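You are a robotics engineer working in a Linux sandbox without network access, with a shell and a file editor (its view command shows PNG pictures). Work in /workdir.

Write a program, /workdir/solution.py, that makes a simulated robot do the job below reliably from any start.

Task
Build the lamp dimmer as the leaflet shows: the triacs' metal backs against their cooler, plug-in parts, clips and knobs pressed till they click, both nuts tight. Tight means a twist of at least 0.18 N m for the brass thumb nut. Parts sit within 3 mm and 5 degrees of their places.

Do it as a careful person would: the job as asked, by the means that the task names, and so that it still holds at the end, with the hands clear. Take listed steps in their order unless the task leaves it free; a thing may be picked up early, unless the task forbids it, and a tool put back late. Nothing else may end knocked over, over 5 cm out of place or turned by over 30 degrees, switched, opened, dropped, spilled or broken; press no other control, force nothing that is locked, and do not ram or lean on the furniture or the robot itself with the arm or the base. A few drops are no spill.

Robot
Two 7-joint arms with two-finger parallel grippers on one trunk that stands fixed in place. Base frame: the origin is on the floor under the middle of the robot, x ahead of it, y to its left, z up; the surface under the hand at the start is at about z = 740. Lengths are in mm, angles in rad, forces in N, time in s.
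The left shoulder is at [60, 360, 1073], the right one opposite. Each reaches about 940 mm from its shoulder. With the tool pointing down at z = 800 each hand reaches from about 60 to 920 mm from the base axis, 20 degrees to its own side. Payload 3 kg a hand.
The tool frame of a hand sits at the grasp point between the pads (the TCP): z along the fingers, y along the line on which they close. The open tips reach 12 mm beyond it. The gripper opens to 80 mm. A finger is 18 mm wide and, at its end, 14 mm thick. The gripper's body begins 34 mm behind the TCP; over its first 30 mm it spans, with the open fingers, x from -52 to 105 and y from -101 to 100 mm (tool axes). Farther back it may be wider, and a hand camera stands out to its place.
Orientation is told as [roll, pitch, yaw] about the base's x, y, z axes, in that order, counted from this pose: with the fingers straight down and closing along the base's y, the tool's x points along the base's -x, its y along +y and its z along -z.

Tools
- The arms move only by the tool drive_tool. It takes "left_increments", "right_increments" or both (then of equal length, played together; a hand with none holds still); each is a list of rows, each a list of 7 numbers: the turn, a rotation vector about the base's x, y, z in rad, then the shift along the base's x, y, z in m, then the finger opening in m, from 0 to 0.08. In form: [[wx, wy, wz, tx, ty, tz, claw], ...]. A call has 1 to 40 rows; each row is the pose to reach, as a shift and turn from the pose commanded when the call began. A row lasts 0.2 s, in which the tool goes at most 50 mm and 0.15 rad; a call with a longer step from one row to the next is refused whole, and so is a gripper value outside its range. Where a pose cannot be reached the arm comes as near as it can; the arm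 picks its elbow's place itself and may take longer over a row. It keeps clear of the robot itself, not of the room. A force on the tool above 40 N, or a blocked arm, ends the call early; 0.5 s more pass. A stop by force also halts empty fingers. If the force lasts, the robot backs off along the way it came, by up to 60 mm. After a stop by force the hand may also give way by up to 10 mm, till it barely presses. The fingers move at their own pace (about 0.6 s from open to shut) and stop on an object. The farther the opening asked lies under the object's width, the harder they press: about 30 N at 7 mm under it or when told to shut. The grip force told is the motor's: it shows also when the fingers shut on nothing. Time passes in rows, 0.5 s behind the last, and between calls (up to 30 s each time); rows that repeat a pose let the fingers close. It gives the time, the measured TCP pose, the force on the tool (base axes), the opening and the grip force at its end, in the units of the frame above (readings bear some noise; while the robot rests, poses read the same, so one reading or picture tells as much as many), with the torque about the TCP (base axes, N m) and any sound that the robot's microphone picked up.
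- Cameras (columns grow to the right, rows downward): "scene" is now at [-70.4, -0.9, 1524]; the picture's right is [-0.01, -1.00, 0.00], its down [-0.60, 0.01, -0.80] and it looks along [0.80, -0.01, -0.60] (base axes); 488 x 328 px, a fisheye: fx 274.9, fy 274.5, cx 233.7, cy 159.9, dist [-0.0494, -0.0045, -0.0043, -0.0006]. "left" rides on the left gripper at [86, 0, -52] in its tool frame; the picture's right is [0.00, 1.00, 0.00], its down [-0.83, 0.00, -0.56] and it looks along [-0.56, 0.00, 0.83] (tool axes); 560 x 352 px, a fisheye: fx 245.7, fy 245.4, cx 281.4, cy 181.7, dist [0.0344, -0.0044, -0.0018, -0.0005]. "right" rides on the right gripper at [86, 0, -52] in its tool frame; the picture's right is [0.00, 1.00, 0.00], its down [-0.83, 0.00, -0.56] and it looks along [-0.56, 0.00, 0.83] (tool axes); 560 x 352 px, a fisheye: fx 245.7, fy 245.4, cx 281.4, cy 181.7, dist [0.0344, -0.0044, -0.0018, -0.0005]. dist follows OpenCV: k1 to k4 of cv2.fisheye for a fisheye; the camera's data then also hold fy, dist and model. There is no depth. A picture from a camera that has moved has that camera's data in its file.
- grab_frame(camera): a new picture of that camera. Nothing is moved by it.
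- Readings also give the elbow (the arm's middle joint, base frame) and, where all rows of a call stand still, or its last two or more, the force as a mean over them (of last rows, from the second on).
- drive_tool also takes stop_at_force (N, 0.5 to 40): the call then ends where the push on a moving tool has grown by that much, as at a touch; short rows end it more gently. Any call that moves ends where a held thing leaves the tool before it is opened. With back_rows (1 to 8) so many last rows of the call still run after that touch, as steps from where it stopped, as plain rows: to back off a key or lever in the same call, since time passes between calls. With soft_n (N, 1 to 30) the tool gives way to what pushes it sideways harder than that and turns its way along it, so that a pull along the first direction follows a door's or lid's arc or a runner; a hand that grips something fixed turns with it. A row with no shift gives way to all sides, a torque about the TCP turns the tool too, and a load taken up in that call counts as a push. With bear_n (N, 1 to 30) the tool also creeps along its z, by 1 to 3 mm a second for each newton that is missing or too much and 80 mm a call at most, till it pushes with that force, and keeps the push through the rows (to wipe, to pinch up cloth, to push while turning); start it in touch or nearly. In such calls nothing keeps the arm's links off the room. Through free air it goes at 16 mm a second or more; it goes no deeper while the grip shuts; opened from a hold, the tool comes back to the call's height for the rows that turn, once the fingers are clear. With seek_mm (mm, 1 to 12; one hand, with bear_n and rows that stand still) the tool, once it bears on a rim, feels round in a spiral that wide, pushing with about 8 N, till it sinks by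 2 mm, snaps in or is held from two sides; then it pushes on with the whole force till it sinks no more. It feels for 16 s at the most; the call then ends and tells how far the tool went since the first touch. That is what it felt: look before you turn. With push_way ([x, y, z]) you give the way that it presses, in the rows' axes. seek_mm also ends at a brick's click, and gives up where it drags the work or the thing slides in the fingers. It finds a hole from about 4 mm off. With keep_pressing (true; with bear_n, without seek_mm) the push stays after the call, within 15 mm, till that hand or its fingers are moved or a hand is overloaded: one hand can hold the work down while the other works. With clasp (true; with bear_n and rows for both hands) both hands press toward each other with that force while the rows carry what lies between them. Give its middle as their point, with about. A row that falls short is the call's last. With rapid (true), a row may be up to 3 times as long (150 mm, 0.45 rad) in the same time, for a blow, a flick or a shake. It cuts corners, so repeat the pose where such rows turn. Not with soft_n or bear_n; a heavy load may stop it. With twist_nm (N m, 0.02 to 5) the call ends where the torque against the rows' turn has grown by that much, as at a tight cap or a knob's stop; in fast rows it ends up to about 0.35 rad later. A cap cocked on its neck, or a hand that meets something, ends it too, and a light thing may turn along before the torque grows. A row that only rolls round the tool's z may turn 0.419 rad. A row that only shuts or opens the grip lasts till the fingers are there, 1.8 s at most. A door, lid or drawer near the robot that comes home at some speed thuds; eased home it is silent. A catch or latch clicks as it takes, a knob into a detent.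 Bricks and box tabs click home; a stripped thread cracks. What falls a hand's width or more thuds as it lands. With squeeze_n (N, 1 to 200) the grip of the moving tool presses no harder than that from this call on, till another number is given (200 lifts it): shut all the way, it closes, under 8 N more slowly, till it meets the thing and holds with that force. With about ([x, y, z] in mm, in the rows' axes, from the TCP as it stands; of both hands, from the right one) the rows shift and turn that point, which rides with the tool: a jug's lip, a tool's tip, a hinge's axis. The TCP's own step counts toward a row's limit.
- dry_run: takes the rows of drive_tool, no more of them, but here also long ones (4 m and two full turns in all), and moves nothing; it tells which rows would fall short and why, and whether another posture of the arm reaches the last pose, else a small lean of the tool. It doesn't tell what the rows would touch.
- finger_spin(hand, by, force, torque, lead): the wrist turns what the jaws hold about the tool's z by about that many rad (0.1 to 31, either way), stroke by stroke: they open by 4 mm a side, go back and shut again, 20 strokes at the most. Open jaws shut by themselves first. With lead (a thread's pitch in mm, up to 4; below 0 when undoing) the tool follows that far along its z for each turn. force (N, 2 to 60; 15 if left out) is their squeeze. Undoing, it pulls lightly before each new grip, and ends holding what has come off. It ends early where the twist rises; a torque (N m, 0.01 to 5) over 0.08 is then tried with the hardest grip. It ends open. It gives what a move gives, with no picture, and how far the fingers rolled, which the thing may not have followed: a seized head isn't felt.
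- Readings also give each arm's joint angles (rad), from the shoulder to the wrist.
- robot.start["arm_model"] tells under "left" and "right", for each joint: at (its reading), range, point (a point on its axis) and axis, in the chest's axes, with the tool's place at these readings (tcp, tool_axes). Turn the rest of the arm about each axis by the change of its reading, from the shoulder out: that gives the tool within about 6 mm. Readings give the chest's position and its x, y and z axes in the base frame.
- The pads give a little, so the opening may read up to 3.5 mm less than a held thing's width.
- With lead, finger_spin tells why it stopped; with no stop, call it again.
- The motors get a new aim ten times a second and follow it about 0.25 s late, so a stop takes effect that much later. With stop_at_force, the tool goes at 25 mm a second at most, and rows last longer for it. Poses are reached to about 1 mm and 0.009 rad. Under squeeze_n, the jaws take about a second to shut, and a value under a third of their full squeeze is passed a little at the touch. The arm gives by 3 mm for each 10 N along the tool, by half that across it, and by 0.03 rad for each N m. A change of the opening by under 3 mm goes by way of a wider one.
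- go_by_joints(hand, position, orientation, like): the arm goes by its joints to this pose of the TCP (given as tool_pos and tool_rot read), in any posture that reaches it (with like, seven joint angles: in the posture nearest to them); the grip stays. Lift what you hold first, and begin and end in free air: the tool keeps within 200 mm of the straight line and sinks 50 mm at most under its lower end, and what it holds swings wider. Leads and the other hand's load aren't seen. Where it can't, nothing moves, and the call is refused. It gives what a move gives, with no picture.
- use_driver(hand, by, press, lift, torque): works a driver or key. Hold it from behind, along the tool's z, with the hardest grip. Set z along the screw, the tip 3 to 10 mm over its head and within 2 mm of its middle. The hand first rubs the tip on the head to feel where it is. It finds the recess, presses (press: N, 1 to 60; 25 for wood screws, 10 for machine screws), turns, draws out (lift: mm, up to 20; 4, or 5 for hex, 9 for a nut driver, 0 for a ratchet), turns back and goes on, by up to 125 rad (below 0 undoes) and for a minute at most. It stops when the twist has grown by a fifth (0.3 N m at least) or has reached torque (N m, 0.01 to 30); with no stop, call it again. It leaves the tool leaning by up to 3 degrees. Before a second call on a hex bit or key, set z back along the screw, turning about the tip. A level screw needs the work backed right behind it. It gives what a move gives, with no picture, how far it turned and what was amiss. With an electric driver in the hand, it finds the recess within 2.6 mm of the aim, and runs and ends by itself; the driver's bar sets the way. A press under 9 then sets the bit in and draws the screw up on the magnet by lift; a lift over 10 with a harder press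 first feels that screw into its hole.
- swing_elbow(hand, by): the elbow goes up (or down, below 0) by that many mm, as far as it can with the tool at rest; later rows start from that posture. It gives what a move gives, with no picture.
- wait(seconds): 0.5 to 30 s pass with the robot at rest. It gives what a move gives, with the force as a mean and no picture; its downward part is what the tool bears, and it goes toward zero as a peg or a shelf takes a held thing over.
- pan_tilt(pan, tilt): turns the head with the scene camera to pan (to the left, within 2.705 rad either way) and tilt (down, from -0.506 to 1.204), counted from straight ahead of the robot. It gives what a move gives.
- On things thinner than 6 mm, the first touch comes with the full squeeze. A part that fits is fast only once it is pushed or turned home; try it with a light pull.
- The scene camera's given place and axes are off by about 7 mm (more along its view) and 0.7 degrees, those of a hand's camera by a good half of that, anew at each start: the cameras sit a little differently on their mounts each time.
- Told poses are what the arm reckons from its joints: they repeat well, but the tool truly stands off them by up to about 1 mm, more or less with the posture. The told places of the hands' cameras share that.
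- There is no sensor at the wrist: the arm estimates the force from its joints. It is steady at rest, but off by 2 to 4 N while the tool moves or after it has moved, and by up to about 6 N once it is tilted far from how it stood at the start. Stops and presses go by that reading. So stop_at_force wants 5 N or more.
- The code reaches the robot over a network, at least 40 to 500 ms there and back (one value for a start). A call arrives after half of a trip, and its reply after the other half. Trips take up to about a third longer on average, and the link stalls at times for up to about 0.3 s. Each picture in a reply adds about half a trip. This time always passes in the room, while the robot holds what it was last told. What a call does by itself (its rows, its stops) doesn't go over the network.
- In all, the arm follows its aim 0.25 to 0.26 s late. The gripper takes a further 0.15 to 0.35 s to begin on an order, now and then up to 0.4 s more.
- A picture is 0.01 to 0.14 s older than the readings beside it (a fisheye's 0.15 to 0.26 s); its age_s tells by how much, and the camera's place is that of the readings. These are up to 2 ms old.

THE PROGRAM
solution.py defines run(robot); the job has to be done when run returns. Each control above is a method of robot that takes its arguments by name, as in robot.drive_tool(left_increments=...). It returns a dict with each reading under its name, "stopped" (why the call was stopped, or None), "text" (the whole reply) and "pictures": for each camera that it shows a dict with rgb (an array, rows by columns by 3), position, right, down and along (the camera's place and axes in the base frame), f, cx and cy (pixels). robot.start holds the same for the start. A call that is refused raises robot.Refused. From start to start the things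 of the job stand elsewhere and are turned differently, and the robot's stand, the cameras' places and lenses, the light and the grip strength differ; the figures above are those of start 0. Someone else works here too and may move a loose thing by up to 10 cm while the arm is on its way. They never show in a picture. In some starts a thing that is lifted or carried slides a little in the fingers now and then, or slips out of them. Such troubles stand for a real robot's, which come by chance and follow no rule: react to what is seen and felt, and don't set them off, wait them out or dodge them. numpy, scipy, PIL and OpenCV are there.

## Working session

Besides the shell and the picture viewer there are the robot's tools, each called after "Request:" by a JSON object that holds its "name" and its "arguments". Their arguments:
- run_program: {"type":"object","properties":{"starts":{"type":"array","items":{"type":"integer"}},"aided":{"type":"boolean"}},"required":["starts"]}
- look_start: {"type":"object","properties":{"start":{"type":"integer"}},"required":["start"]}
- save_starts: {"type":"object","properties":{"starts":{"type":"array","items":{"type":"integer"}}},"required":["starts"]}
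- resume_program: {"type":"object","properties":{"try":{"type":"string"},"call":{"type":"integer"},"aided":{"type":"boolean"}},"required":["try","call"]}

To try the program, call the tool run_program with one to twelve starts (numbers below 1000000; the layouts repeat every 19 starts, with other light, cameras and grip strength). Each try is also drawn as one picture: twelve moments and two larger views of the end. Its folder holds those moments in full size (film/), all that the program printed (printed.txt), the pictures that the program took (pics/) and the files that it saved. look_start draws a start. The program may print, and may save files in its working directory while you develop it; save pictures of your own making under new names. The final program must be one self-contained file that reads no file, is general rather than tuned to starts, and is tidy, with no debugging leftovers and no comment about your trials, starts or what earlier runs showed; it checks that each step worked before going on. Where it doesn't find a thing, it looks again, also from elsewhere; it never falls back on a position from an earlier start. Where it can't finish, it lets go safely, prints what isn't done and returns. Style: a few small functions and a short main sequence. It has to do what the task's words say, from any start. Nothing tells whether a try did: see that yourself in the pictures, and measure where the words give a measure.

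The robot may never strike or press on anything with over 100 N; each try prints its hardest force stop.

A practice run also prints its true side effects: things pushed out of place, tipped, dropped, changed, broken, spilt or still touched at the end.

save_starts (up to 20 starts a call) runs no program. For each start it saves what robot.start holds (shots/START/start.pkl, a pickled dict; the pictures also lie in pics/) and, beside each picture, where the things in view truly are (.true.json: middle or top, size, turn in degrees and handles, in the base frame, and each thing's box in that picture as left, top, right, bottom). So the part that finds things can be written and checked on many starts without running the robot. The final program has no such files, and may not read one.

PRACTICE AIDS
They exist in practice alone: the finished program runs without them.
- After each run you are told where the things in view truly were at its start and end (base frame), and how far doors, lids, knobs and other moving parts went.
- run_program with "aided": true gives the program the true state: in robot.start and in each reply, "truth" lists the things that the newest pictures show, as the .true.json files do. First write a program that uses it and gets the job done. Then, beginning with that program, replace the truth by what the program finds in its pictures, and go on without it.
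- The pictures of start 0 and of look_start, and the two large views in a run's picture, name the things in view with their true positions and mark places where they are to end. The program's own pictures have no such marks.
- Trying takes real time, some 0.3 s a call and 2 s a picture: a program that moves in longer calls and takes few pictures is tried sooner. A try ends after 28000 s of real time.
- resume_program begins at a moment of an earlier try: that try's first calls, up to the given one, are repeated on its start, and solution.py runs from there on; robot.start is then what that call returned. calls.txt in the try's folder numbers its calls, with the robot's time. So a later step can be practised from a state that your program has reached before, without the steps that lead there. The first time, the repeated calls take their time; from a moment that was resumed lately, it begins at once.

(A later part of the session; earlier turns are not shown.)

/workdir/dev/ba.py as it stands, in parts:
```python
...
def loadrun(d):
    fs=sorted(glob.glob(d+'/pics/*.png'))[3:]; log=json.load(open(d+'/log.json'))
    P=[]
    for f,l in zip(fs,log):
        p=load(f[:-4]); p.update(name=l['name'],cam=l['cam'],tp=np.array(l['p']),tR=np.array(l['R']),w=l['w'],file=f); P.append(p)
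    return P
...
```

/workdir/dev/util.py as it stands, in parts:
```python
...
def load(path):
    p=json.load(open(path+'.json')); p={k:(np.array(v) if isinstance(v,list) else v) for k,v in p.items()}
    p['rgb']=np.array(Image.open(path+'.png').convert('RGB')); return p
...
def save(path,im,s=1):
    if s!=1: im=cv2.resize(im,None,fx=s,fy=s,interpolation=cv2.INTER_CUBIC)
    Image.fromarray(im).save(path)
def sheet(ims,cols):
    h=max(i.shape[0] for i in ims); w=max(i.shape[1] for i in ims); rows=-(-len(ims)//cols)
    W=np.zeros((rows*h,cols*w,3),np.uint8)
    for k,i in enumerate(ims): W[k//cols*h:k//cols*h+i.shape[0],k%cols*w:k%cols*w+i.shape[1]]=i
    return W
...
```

View /workdir/tmp/a.png

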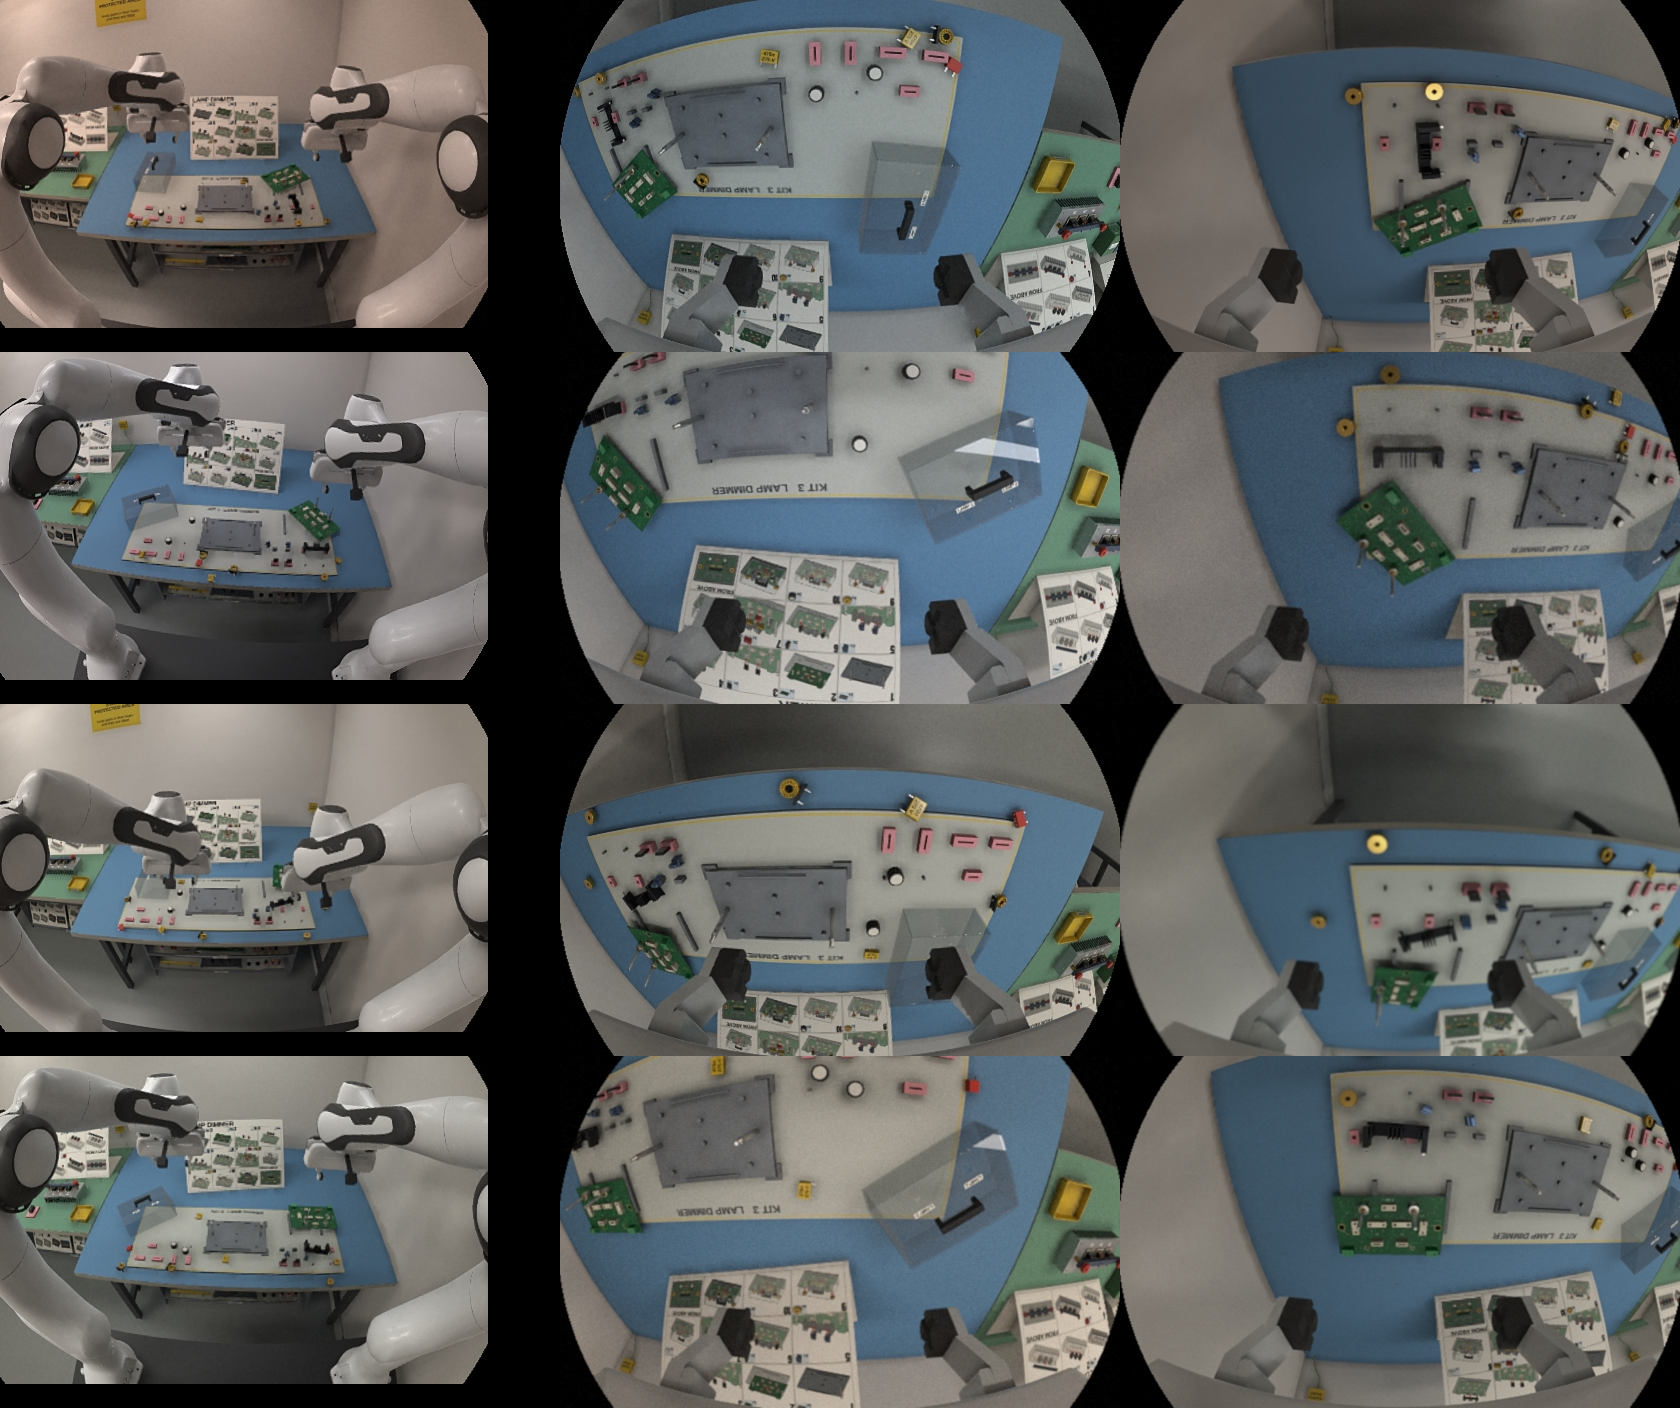

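```bash
cd /workdir && python3 - <<'E'
import json,glob,collections
T={}
for s in range(19):
    t=json.load(open(f'shots/{s}/pics/000_scene.true.json'))
    t=t['things'] if isinstance(t,dict) and 'things' in t else t
    if s==0: print(type(t), list(t.keys()) if isinstance(t,dict) else '')
    T[s]=t
for s,t in T.items():
    tr=[x for x in t if 'triac'==x['name'].split()[-1]]
    c=(tr[0]['centre'][0]+115,tr[0]['centre'][1]+160)
    print(s,c,' | '.join('%s %d,%d,%d y%d t%d'%(x['name'].split()[-1][:4],x['centre'][0]-c[0],x['centre'][1]-c[1],x['centre'][2],x['yaw'],x['tilt']) for x in t if x['name'].split()[-1] not in('triac','knob','clip')))
E
ls runs/003_start18/pics runs/006_start18/pics | head -120
```

```text
<class 'list'> 
0 (705.0, 15.0) boar 121,-263,795 y-62 t0 | cool -42,-273,760 y5 t90 | cove 137,307,794 y176 t0 | chok 105,-81,755 y-47 t93 | chok -147,341,755 y-94 t93 | capa -139,291,753 y152 t90 | capa -108,92,753 y-104 t90 | fuse -101,365,753 y-115 t90 | nut -139,-273,755 y-106 t0 | nut -131,-390,749 y111 t11
1 (705.0, -35.0) boar 131,-262,794 y177 t10 | cool -41,-371,760 y44 t90 | cove 103,286,794 y-172 t0 | chok -180,111,747 y-31 t93 | chok -113,-119,755 y133 t93 | capa 56,134,753 y-18 t90 | capa -101,293,753 y126 t90 | fuse -110,123,753 y-69 t90 | nut -115,-265,755 y90 t0 | nut -182,-276,747 y136 t0
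2 (655.0, -35.0) boar 134,-326,793 y-92 t17 | cool -34,-292,762 y-122 t65 | cove 48,314,794 y-91 t0 | chok -179,269,747 y32 t93 | chok -165,52,747 y-95 t93 | capa -160,101,748 y83 t59 | capa -166,156,753 y-102 t180 | fuse -56,370,753 y-96 t90 | nut -179,-277,747 y6 t0 | nut -110,-374,755 y-92 t0
3 (555.0, 65.0) boar 98,-319,795 y36 t0 | cool -54,-305,771 y-90 t0 | cove 89,333,794 y119 t0 | chok -96,85,755 y-4 t93 | chok -150,-22,754 y-5 t90 | capa -124,298,757 y172 t109 | capa -184,44,745 y179 t90 | fuse -133,91,753 y170 t90 | nut -162,-328,749 y-42 t9 | nut -92,-390,749 y158 t10
4 (605.0, 15.0) boar 109,-258,791 y177 t5 | cool -70,-269,760 y-112 t90 | cove 91,294,794 y-169 t0 | chok -113,42,755 y-69 t93 | chok -158,41,752 y-14 t107 | capa 139,52,753 y-150 t90 | capa -163,159,754 y166 t2 | fuse -137,237,753 y175 t90 | nut -176,-242,747 y38 t0 | nut -160,-375,749 y-156 t10
5 (605.0, 65.0) boar 116,-242,795 y122 t0 | cool -70,-294,760 y-77 t90 | cove 114,347,793 y-167 t3 | chok -178,343,747 y77 t93 | chok -145,5,755 y77 t93 | capa 101,44,753 y78 t90 | capa 154,216,752 y32 t101 | fuse -77,375,753 y-85 t90 | nut -162,-179,749 y-150 t9 | nut -162,-438,747 y-1 t0
6 (705.0, 65.0) boar 70,-260,795 y-90 t0 | cool -37,-371,760 y46 t90 | cove 78,204,794 y-1 t0 | chok -166,-87,747 y-91 t93 | chok 111,87,755 y-28 t93 | capa -79,283,753 y-78 t90 | capa -148,330,753 y58 t90 | fuse -44,385,751 y-103 t95 | nut -115,-265,755 y90 t0 | nut -164,-296,747 y-90 t0
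7 (705.0, 65.0) boar 158,-311,791 y-9 t8 | cool -26,-264,760 y108 t90 | cove 113,263,794 y179 t0 | chok -4,372,755 y-90 t97 | chok -176,41,747 y57 t93 | capa 119,154,753 y-96 t90 | capa -157,189,751 y148 t78 | fuse -157,364,750 y20 t82 | nut -185,-338,747 y74 t0 | nut -46,-445,747 y56 t0
8 (605.0, 65.0) boar 158,-164,789 y87 t12 | cool -40,-329,767 y-70 t87 | cove 62,364,794 y137 t0 | chok 110,147,755 y-117 t93 | chok -149,403,747 y118 t93 | capa -132,66,753 y-56 t90 | capa -150,195,753 y100 t90 | fuse 114,100,753 y-90 t90 | nut -64,-414,747 y32 t0 | nut -41,-473,747 y-130 t0
9 (655.0, 15.0) boar 110,-344,792 y-169 t10 | cool -82,-277,760 y-113 t90 | cove 62,336,794 y109 t0 | chok -102,334,769 y-94 t19 | chok 100,66,755 y-11 t93 | capa -87,411,745 y82 t90 | capa -151,257,753 y38 t90 | fuse -126,413,745 y159 t90 | nut -149,-261,755 y9 t0 | nut -156,-413,747 y130 t0
10 (655.0, 65.0) boar 118,-299,795 y-58 t0 | cool -54,-374,764 y-75 t90 | cove 62,260,794 y-90 t0 | chok 147,68,755 y72 t93 | chok 179,140,747 y34 t93 | capa -80,400,745 y-9 t90 | capa 18,401,745 y-172 t90 | fuse -119,-21,753 y10 t90 | nut -143,-238,755 y-93 t0 | nut -148,-362,755 y-13 t0
11 (555.0, 15.0) boar 105,-298,795 y-91 t0 | cool -49,-285,767 y-94 t89 | cove 92,359,792 y-54 t3 | chok -147,216,755 y65 t93 | chok -158,400,747 y168 t93 | capa 96,150,753 y-7 t90 | capa -101,38,753 y-3 t90 | fuse -78,388,750 y94 t90 | nut -186,-316,747 y-173 t0 | nut -110,-352,755 y-169 t0
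12 (705.0, 15.0) boar 56,-359,791 y102 t8 | cool -54,-305,771 y-90 t0 | cove 75,255,794 y100 t0 | chok -155,115,752 y0 t69 | chok -114,392,759 y-22 t0 | capa -61,365,753 y-114 t90 | capa -32,288,753 y-87 t90 | fuse -172,77,745 y9 t90 | nut -159,-267,749 y42 t11 | nut -178,-364,747 y-129 t0
13 (655.0, -35.0) boar 141,-327,792 y-77 t13 | cool -87,-259,770 y4 t1 | cove 62,260,794 y-90 t0 | chok -118,376,755 y-12 t93 | chok -181,311,747 y-36 t93 | capa 168,194,745 y-164 t90 | capa -168,201,745 y-19 t90 | fuse -127,37,753 y-160 t90 | nut -181,-292,747 y-155 t0 | nut -166,-343,747 y58 t0
14 (605.0, 65.0) boar 84,-242,795 y-37 t0 | cool -54,-305,771 y-90 t0 | cove 114,325,793 y-72 t3 | chok -120,387,753 y-99 t82 | chok 87,169,755 y-125 t93 | capa -159,7,749 y113 t67 | capa -139,247,753 y50 t90 | fuse 111,56,753 y-117 t90 | nut -115,-265,755 y90 t0 | nut -162,-300,749 y53 t9
15 (755.0, 15.0) boar 91,-276,795 y104 t0 | cool -56,-304,771 y80 t0 | cove 127,300,793 y97 t4 | chok 19,151,755 y164 t93 | chok -68,384,754 y-96 t108 | capa -123,41,753 y112 t90 | capa -5,241,753 y-116 t90 | fuse 124,141,753 y-73 t90 | nut -111,-298,755 y-124 t0 | nut -144,-424,747 y175 t0
16 (605.0, -35.0) boar 101,-291,795 y76 t0 | cool -74,-366,760 y-82 t90 | cove 70,317,794 y-73 t0 | chok -58,215,761 y75 t97 | chok 157,44,759 y-38 t1 | capa -132,302,753 y-155 t90 | capa -62,340,753 y-21 t90 | fuse -128,71,753 y111 t90 | nut -178,-271,747 y-124 t0 | nut -147,-331,755 y73 t0
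17 (605.0, 65.0) boar 73,-322,795 y-121 t0 | cool -107,-300,760 y-126 t90 | cove 139,327,793 y-12 t3 | chok -60,346,755 y167 t93 | chok -185,172,747 y-159 t93 | capa -92,386,751 y88 t89 | capa 86,204,753 y-125 t90 | fuse -109,113,753 y-173 t90 | nut -183,-255,747 y-71 t0 | nut -174,-329,747 y105 t0
18 (555.0, 65.0) boar 77,-314,795 y67 t0 | cool -54,-305,771 y-90 t0 | cove 62,260,794 y-90 t0 | chok -154,136,753 y6 t114 | chok 145,12,755 y43 t93 | capa -102,414,745 y-41 t90 | capa -31,416,745 y119 t90 | fuse -109,331,764 y31 t0 | nut -107,-316,755 y-53 t0 | nut -103,-390,749 y54 t10
runs/003_start18/pics:
000_left.json
000_left.png
000_right.json
000_right.png
000_scene.json
000_scene.png
003_left.json
003_left.png
006_left.json
006_left.png
008_left.json
008_left.png
010_left.json
010_left.png
013_left.json
013_left.png
015_left.json
015_left.png
017_left.json
017_left.png
020_left.json
020_left.png
022_left.json
022_left.png
024_left.json
024_left.png
027_left.json
027_left.png
029_left.json
029_left.png

runs/006_start18/pics:
000_left.json
000_left.png
000_right.json
000_right.png
000_scene.json
000_scene.png
017_left.json
017_left.png
020_left.json
020_left.png
022_left.json
022_left.png
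025_left.json
025_left.png
030_left.json
030_left.png
049_left.json
049_left.png
051_left.json
051_left.png
054_left.json
054_left.png
056_left.json
056_left.png
061_left.json
061_left.png
080_left.json
080_left.png
083_left.json
083_left.png
085_left.json
085_left.png
088_left.json
088_left.png
093_left.json
093_left.png
117_right.json
117_right.png
119_right.json
119_right.png
121_right.json
121_right.png
124_right.json
124_right.png
128_right.json
128_right.png
146_right.json
146_right.png
148_right.json
148_right.png
150_right.json
150_right.png
152_right.json
152_right.png
157_right.json
157_right.png
174_right.json
174_right.png
177_right.json
177_right.png
179_right.json
179_right.png
181_right.json
181_right.png
185_right.json
185_right.png
202_right.json
202_right.png
205_right.json
205_right.png
207_right.json
207_right.png
209_right.json
209_right.png
213_right.json
213_right.png
```

```bash
cd /workdir && python3 - <<'E'
import sys; sys.path.insert(0,'dev')
from ba import *
P=loadrun('runs/007_start11')
ims=[P[i]['rgb'] for i in [1,3,7,8,9,10,12,14,16,25,27,29]]
save('tmp/a.png',sheet(ims,3))
P=loadrun('runs/006_start18')+loadrun('runs/008_start14')[19:]
ims=[cv2.resize(p['rgb'][30:230,190:370],None,fx=1.3,fy=1.3,interpolation=cv2.INTER_CUBIC) for p in P]
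save('tmp/b.png',sheet(ims,8))
E
```

```text
(no output)
```

View /workdir/tmp/a.png

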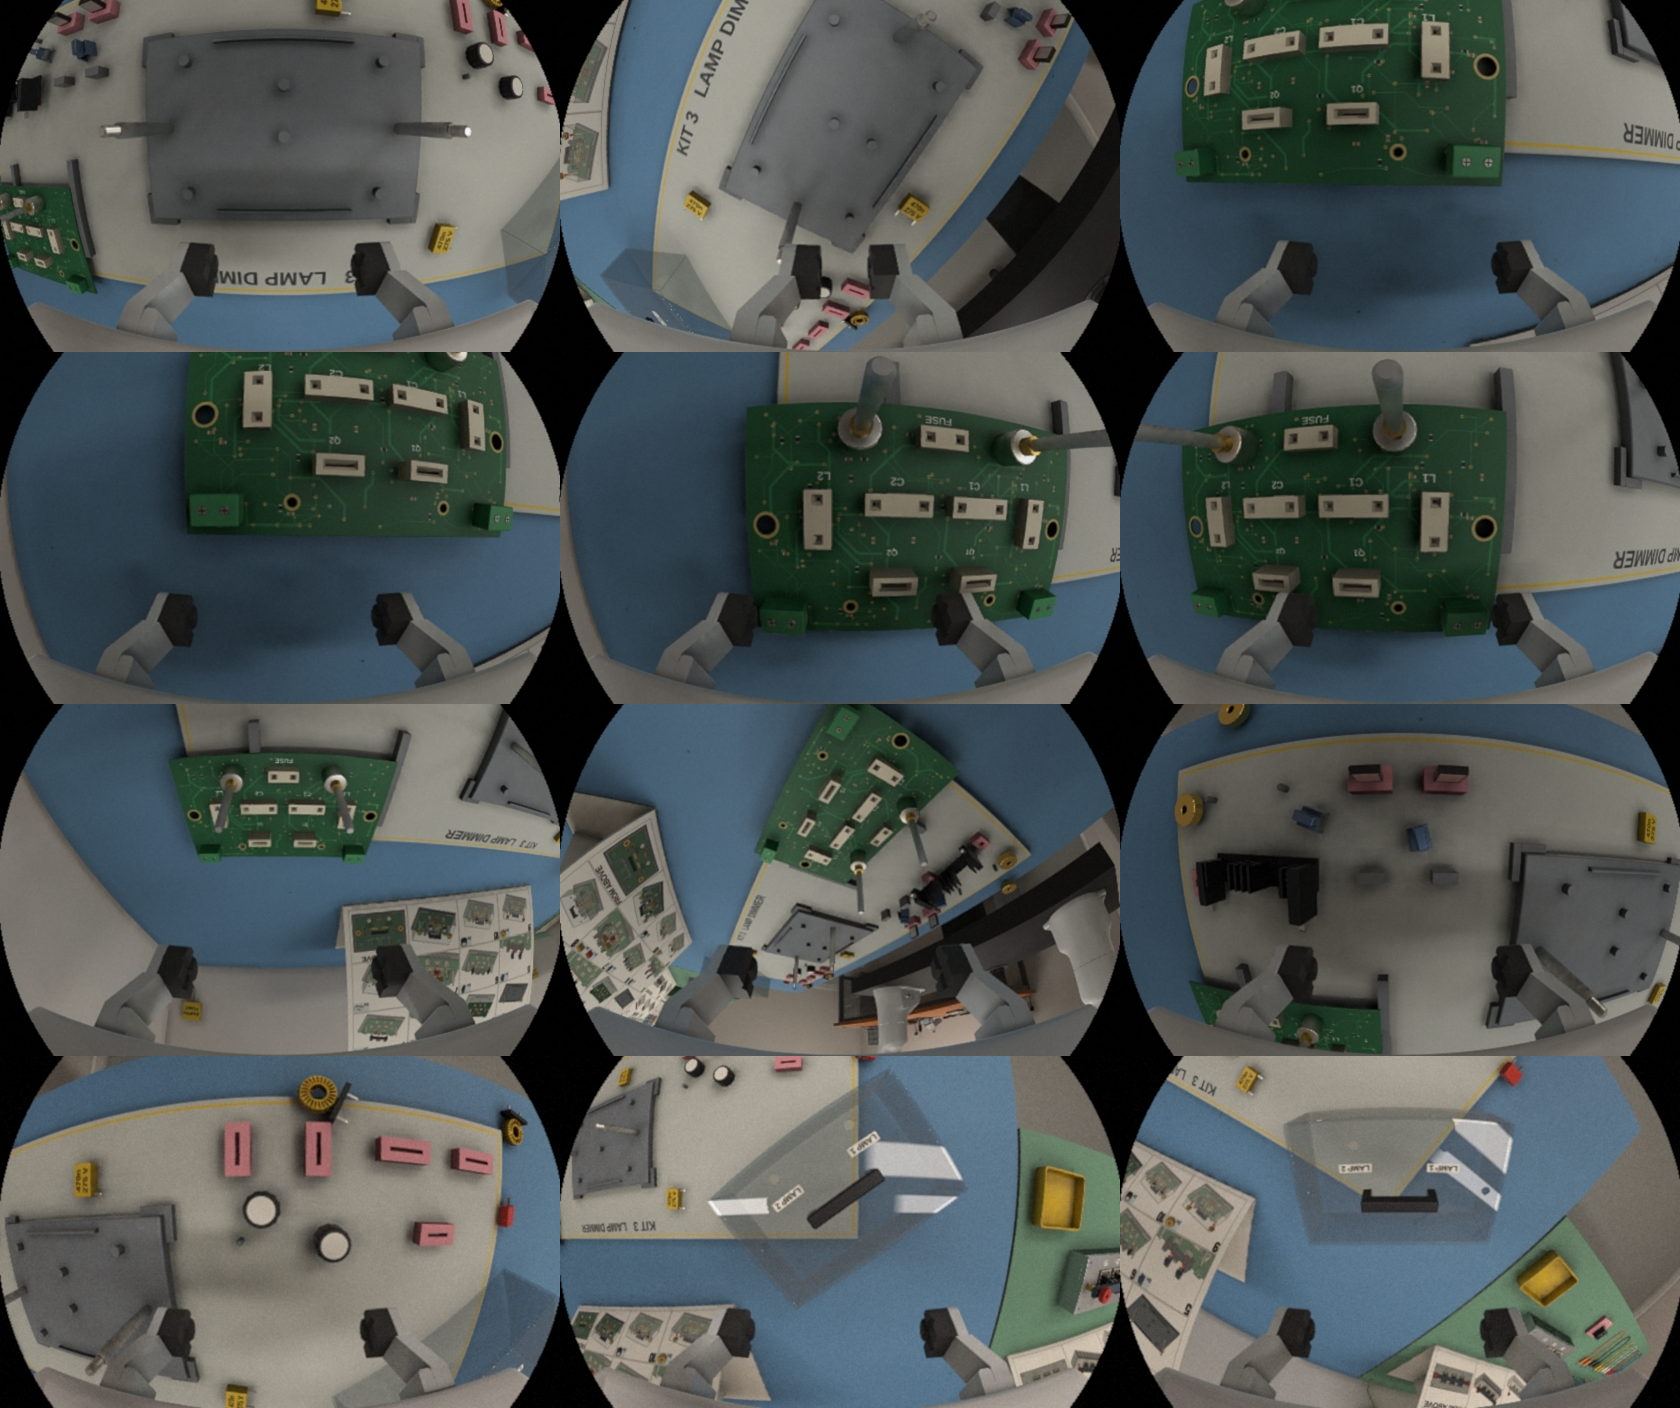

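View /workdir/tmp/b.png

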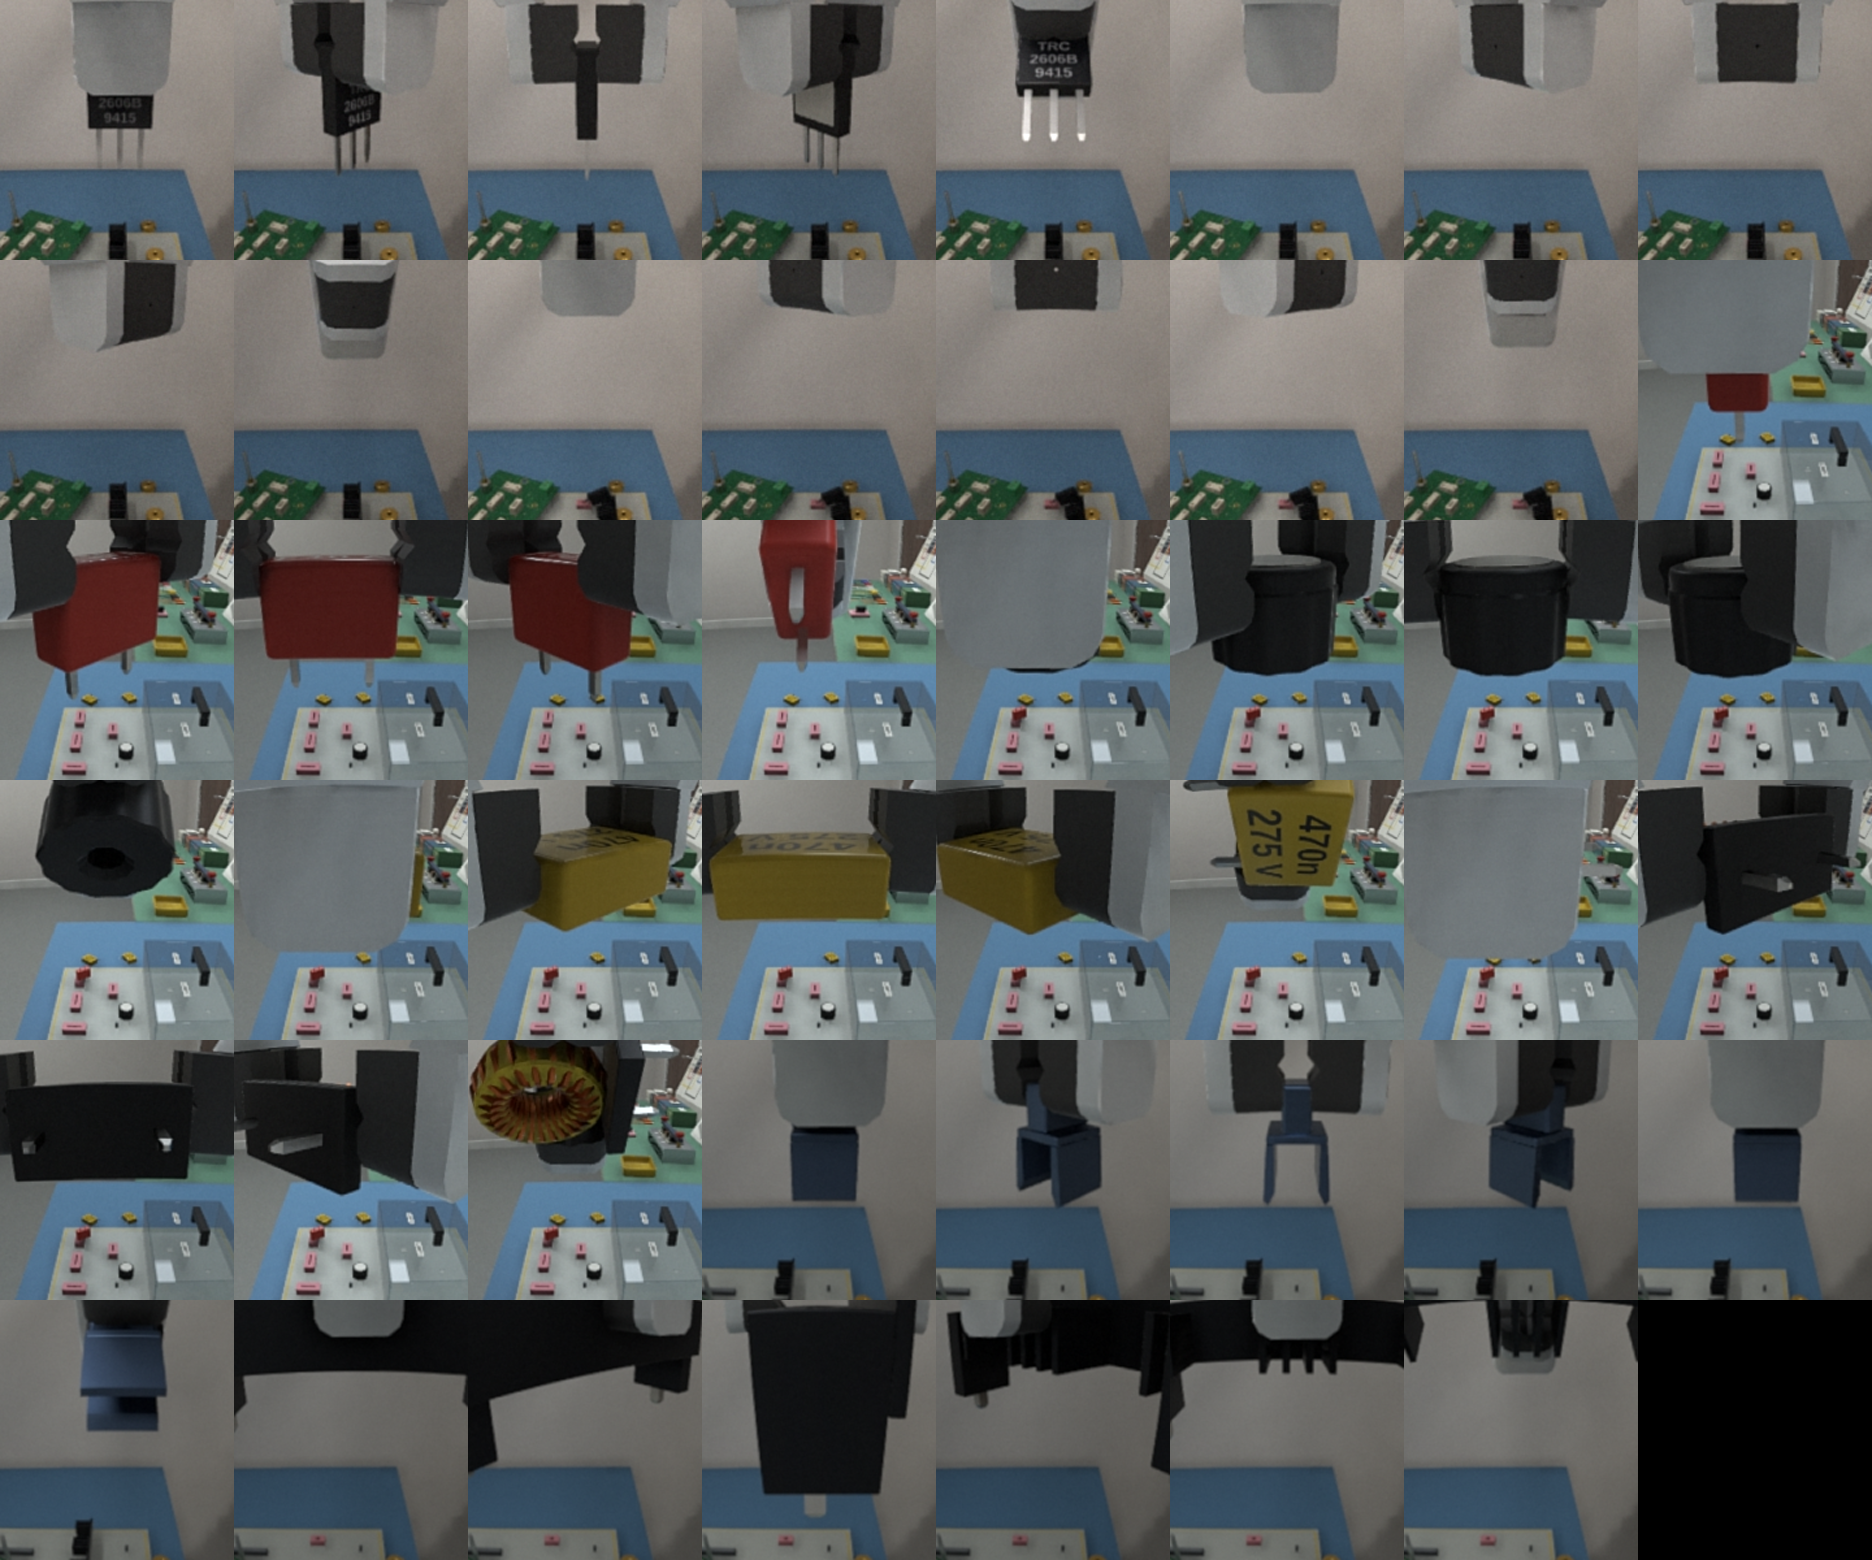

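```bash
mkdir -p /workdir/src && cd /workdir && cat > src/a_geom.py <<'E'
"""Builds the lamp dimmer of the leaflet with two arms.

Every part is known as a few coloured convex solids. Parts are found by their colours and measured by
their edges in the pictures of the hand cameras. Grips are chosen for clearance and reach, and a part
that lies on its side is passed from hand to hand. Lengths are in mm, poses are 4 x 4 matrices.
"""
import itertools

import cv2
import numpy as np
from scipy.spatial import ConvexHull, cKDTree
from scipy.spatial.transform import Rotation

RANDOM = np.random.default_rng(0)


class Trouble(Exception):
    """A step did not work out."""


# ---------------------------------------------------------------- poses

def pose(place=(0, 0, 0), axes=np.eye(3)):
    T = np.eye(4)
    T[:3, :3], T[:3, 3] = axes, place
    return T


def shift(x=0, y=0, z=0):
    return pose((x, y, z))


def turn(axis, degrees):
    return pose(axes=Rotation.from_euler(axis, degrees, degrees=True).as_matrix())


def nudge(step):
    """The poses for steps of three shifts and a rotation vector."""
    step = np.asarray(step, float)
    T = np.zeros(step.shape[:-1] + (4, 4))
    T[..., :3, :3] = Rotation.from_rotvec(step[..., 3:]).as_matrix()
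    T[..., :3, 3], T[..., 3, 3] = step[..., :3], 1
    return T


def inv(T):
    return np.linalg.inv(T)


def apply(T, points):
    return points @ np.swapaxes(T[..., :3, :3], -1, -2) + T[..., None, :3, 3]


def norm(v):
    return np.sqrt(np.einsum('...i,...i->...', v, v))


def unit(v):
    return v / np.maximum(norm(v), 1e-9)[..., None]


def apart(A, B):
    """The distance in mm and the angle in degrees between two poses."""
    cosine = (np.einsum('...ij,...ij->...', A[..., :3, :3], B[..., :3, :3]) - 1) / 2
    return norm(A[..., :3, 3] - B[..., :3, 3]), np.degrees(np.arccos(np.clip(cosine, -1, 1)))


def directions(count):
    """Unit vectors spread evenly over the sphere."""
    z, around = 1 - (2 * np.arange(count) + 1) / count, np.arange(count) * 2.39996
    return np.c_[np.sqrt(1 - z * z) * np.cos(around), np.sqrt(1 - z * z) * np.sin(around), z]


# ---------------------------------------------------------------- solids

class Solid:
    """The convex hull of some corners, in one colour. Faint solids are not used for measuring."""

    def __init__(self, corners, colour, faint=False):
        self.corners, self.colour, self.faint = np.array(corners, float), COLOUR[colour], faint
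        hull = ConvexHull(self.corners)
        self.planes = np.unique(hull.equations.round(5) + 0., axis=0)
        self.middle = (self.corners.min(0) + self.corners.max(0)) / 2
        self.radius = norm(self.corners - self.middle).max()
        self.triangles, self.normals = self.corners[hull.simplices], hull.equations[:, :3]
        self.edges = [(*self.corners[np.delete(hull.simplices[i], k)], self.normals[i], self.normals[j])
                      for i, others in enumerate(hull.neighbors) for k, j in enumerate(others)
                      if j > i and self.normals[i] @ self.normals[j] < .9999]

    def distance(self, points):
        """About how far points lie outside; below zero inside."""
        return (points @ self.planes[:, :3].T + self.planes[:, 3]).max(-1)

    def entry(self, origin, rays):
        """How far the rays run till they enter; infinite where they miss."""
        slope = self.planes[:, :3] @ rays.T + 1e-12
        with np.errstate(over='ignore'):
            run = -(self.planes[:, :3] @ np.atleast_2d(origin).T + self.planes[:, 3:]) / slope
        enter, leave = np.where(slope < 0, run, -np.inf).max(0), np.where(slope > 0, run, np.inf).min(0)
        return np.where((enter < leave) & (enter > 0), enter, np.inf)


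def box(x, y, width, depth, low, high, colour, faint=False):
    return Solid(list(itertools.product((x - width / 2, x + width / 2), (y - depth / 2, y + depth / 2), (low, high))),
                 colour, faint)


def drum(x, y, diameter, low, high, colour, frame=np.eye(4), faint=False):
    around = np.linspace(0, 2 * np.pi, 20 if diameter > 10 else 12, endpoint=False)
    rim = [(x + diameter / 2 * np.cos(a), y + diameter / 2 * np.sin(a), z) for a in around for z in (low, high)]
    return Solid(apply(frame, np.array(rim)), colour, faint)


class Shape:
    """Solids in one frame, with sample points on their edges and faces."""

    def __init__(self, solids, spacing=1.5):
        self.solids, self.spacing = solids, spacing
        self.corners = np.vstack([s.corners for s in solids])
        self.middle = (self.corners.min(0) + self.corners.max(0)) / 2
        self.radius = norm(self.corners - self.middle).max()
        rows = []
        for a, b, left, right in [edge for s in solids if not s.faint for edge in s.edges]:
            count = int(np.ceil(norm(b - a) / spacing))
            rows += [(a + (b - a) * (k + .5) / count, unit(b - a), left, right) for k in range(count)]
        self.edges = np.array(rows).reshape(-1, 4, 3)

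    def cast(self, origin, rays):
        """The distance and the colour of what each ray meets first; glass lets rays pass."""
        depth, colour = np.full(len(rays), np.inf), np.full(len(rays), COLOUR['unknown'])
        for solid in self.solids:
            offset = solid.middle - origin
            along = (offset * rays).sum(-1) if offset.ndim > 1 else rays @ offset
            near = np.flatnonzero((offset * offset).sum(-1) - along * along < solid.radius ** 2)
            if len(near) and solid.colour != COLOUR['glass']:
                run = solid.entry(origin[near] if origin.ndim > 1 else origin, rays[near])
                first = run < depth[near]
                depth[near[first]], colour[near[first]] = run[first], solid.colour
        return depth, colour


class Thing:
    """A shape at a pose."""

    def __init__(self, shape, T):
        self.shape, self.T = shape, T

    @property
    def middle(self):
        return self.T[:3, :3] @ self.shape.middle + self.T[:3, 3]


def cast(things, origin, rays):
    """The distance and the colour of what each ray meets first among the things."""
    depth, colour = np.full(len(rays), np.inf), np.full(len(rays), COLOUR['unknown'])
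    for thing in things:
        offset = thing.middle - origin
        along = (offset * rays).sum(-1) if offset.ndim > 1 else rays @ offset
        near = np.flatnonzero((offset * offset).sum(-1) - along * along < thing.shape.radius ** 2)
        if len(near):
            start = ((origin[near] if origin.ndim > 1 else origin) - thing.T[:3, 3]) @ thing.T[:3, :3]
            run, met = thing.shape.cast(start, rays[near] @ thing.T[:3, :3])
            first = run < depth[near]
            depth[near[first]], colour[near[first]] = run[first], met[first]
    return depth, colour
E
python3 - <<'E'
import sys; sys.path.insert(0,'/workdir/dev')
import os; os.chdir('/workdir')
from ba import *
P=loadrun('runs/007_start11'); cal=pickle.load(open('runs/007_start11/cal.pkl','rb')); print(cal)
for i in [1,7,9,16,25,27]:
    im=P[i]['rgb']; print(i,P[i]['cam'],im[300:340,200:360].reshape(-1,3).mean(0).round(), im[265:280,175:190].reshape(-1,3).mean(0).round())
im=P[1]['rgb'].astype(float).sum(2); v,u=np.nonzero(im<6); r=np.hypot(u-281.4,v-181.7); print(np.percentile(r,[0,1,5]))
ims=[cv2.resize((255*(P[i]['rgb'][225:352,60:500]/255)**.7).astype(np.uint8),None,fx=3.5,fy=3.5,interpolation=cv2.INTER_CUBIC) for i in [0,3,4]]
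save('tmp/a.png',sheet(ims,1))
E
```

```text
{'left': array([ 1.16316898e+00, -1.49393969e+00, -6.25532702e+00, -6.54446157e-04,
        6.77679447e-03,  5.53581871e-04]), 'right': array([-8.65419143e-01,  5.74848342e+00, -5.92016453e-01,  3.92724891e-03,
       -3.10575645e-04,  2.11689844e-03])}
1 right [ 78. 107. 130.] [79. 78. 75.]
7 right [54. 75. 90.] [27. 27. 26.]
9 right [56. 77. 92.] [25. 25. 24.]
16 right [88. 98. 85.] [26. 25. 23.]
25 left [152. 146. 133.] [39. 37. 35.]
27 left [ 83. 110. 132.] [43. 42. 39.]
[283.82010147 285.20001753 286.00568176]
```

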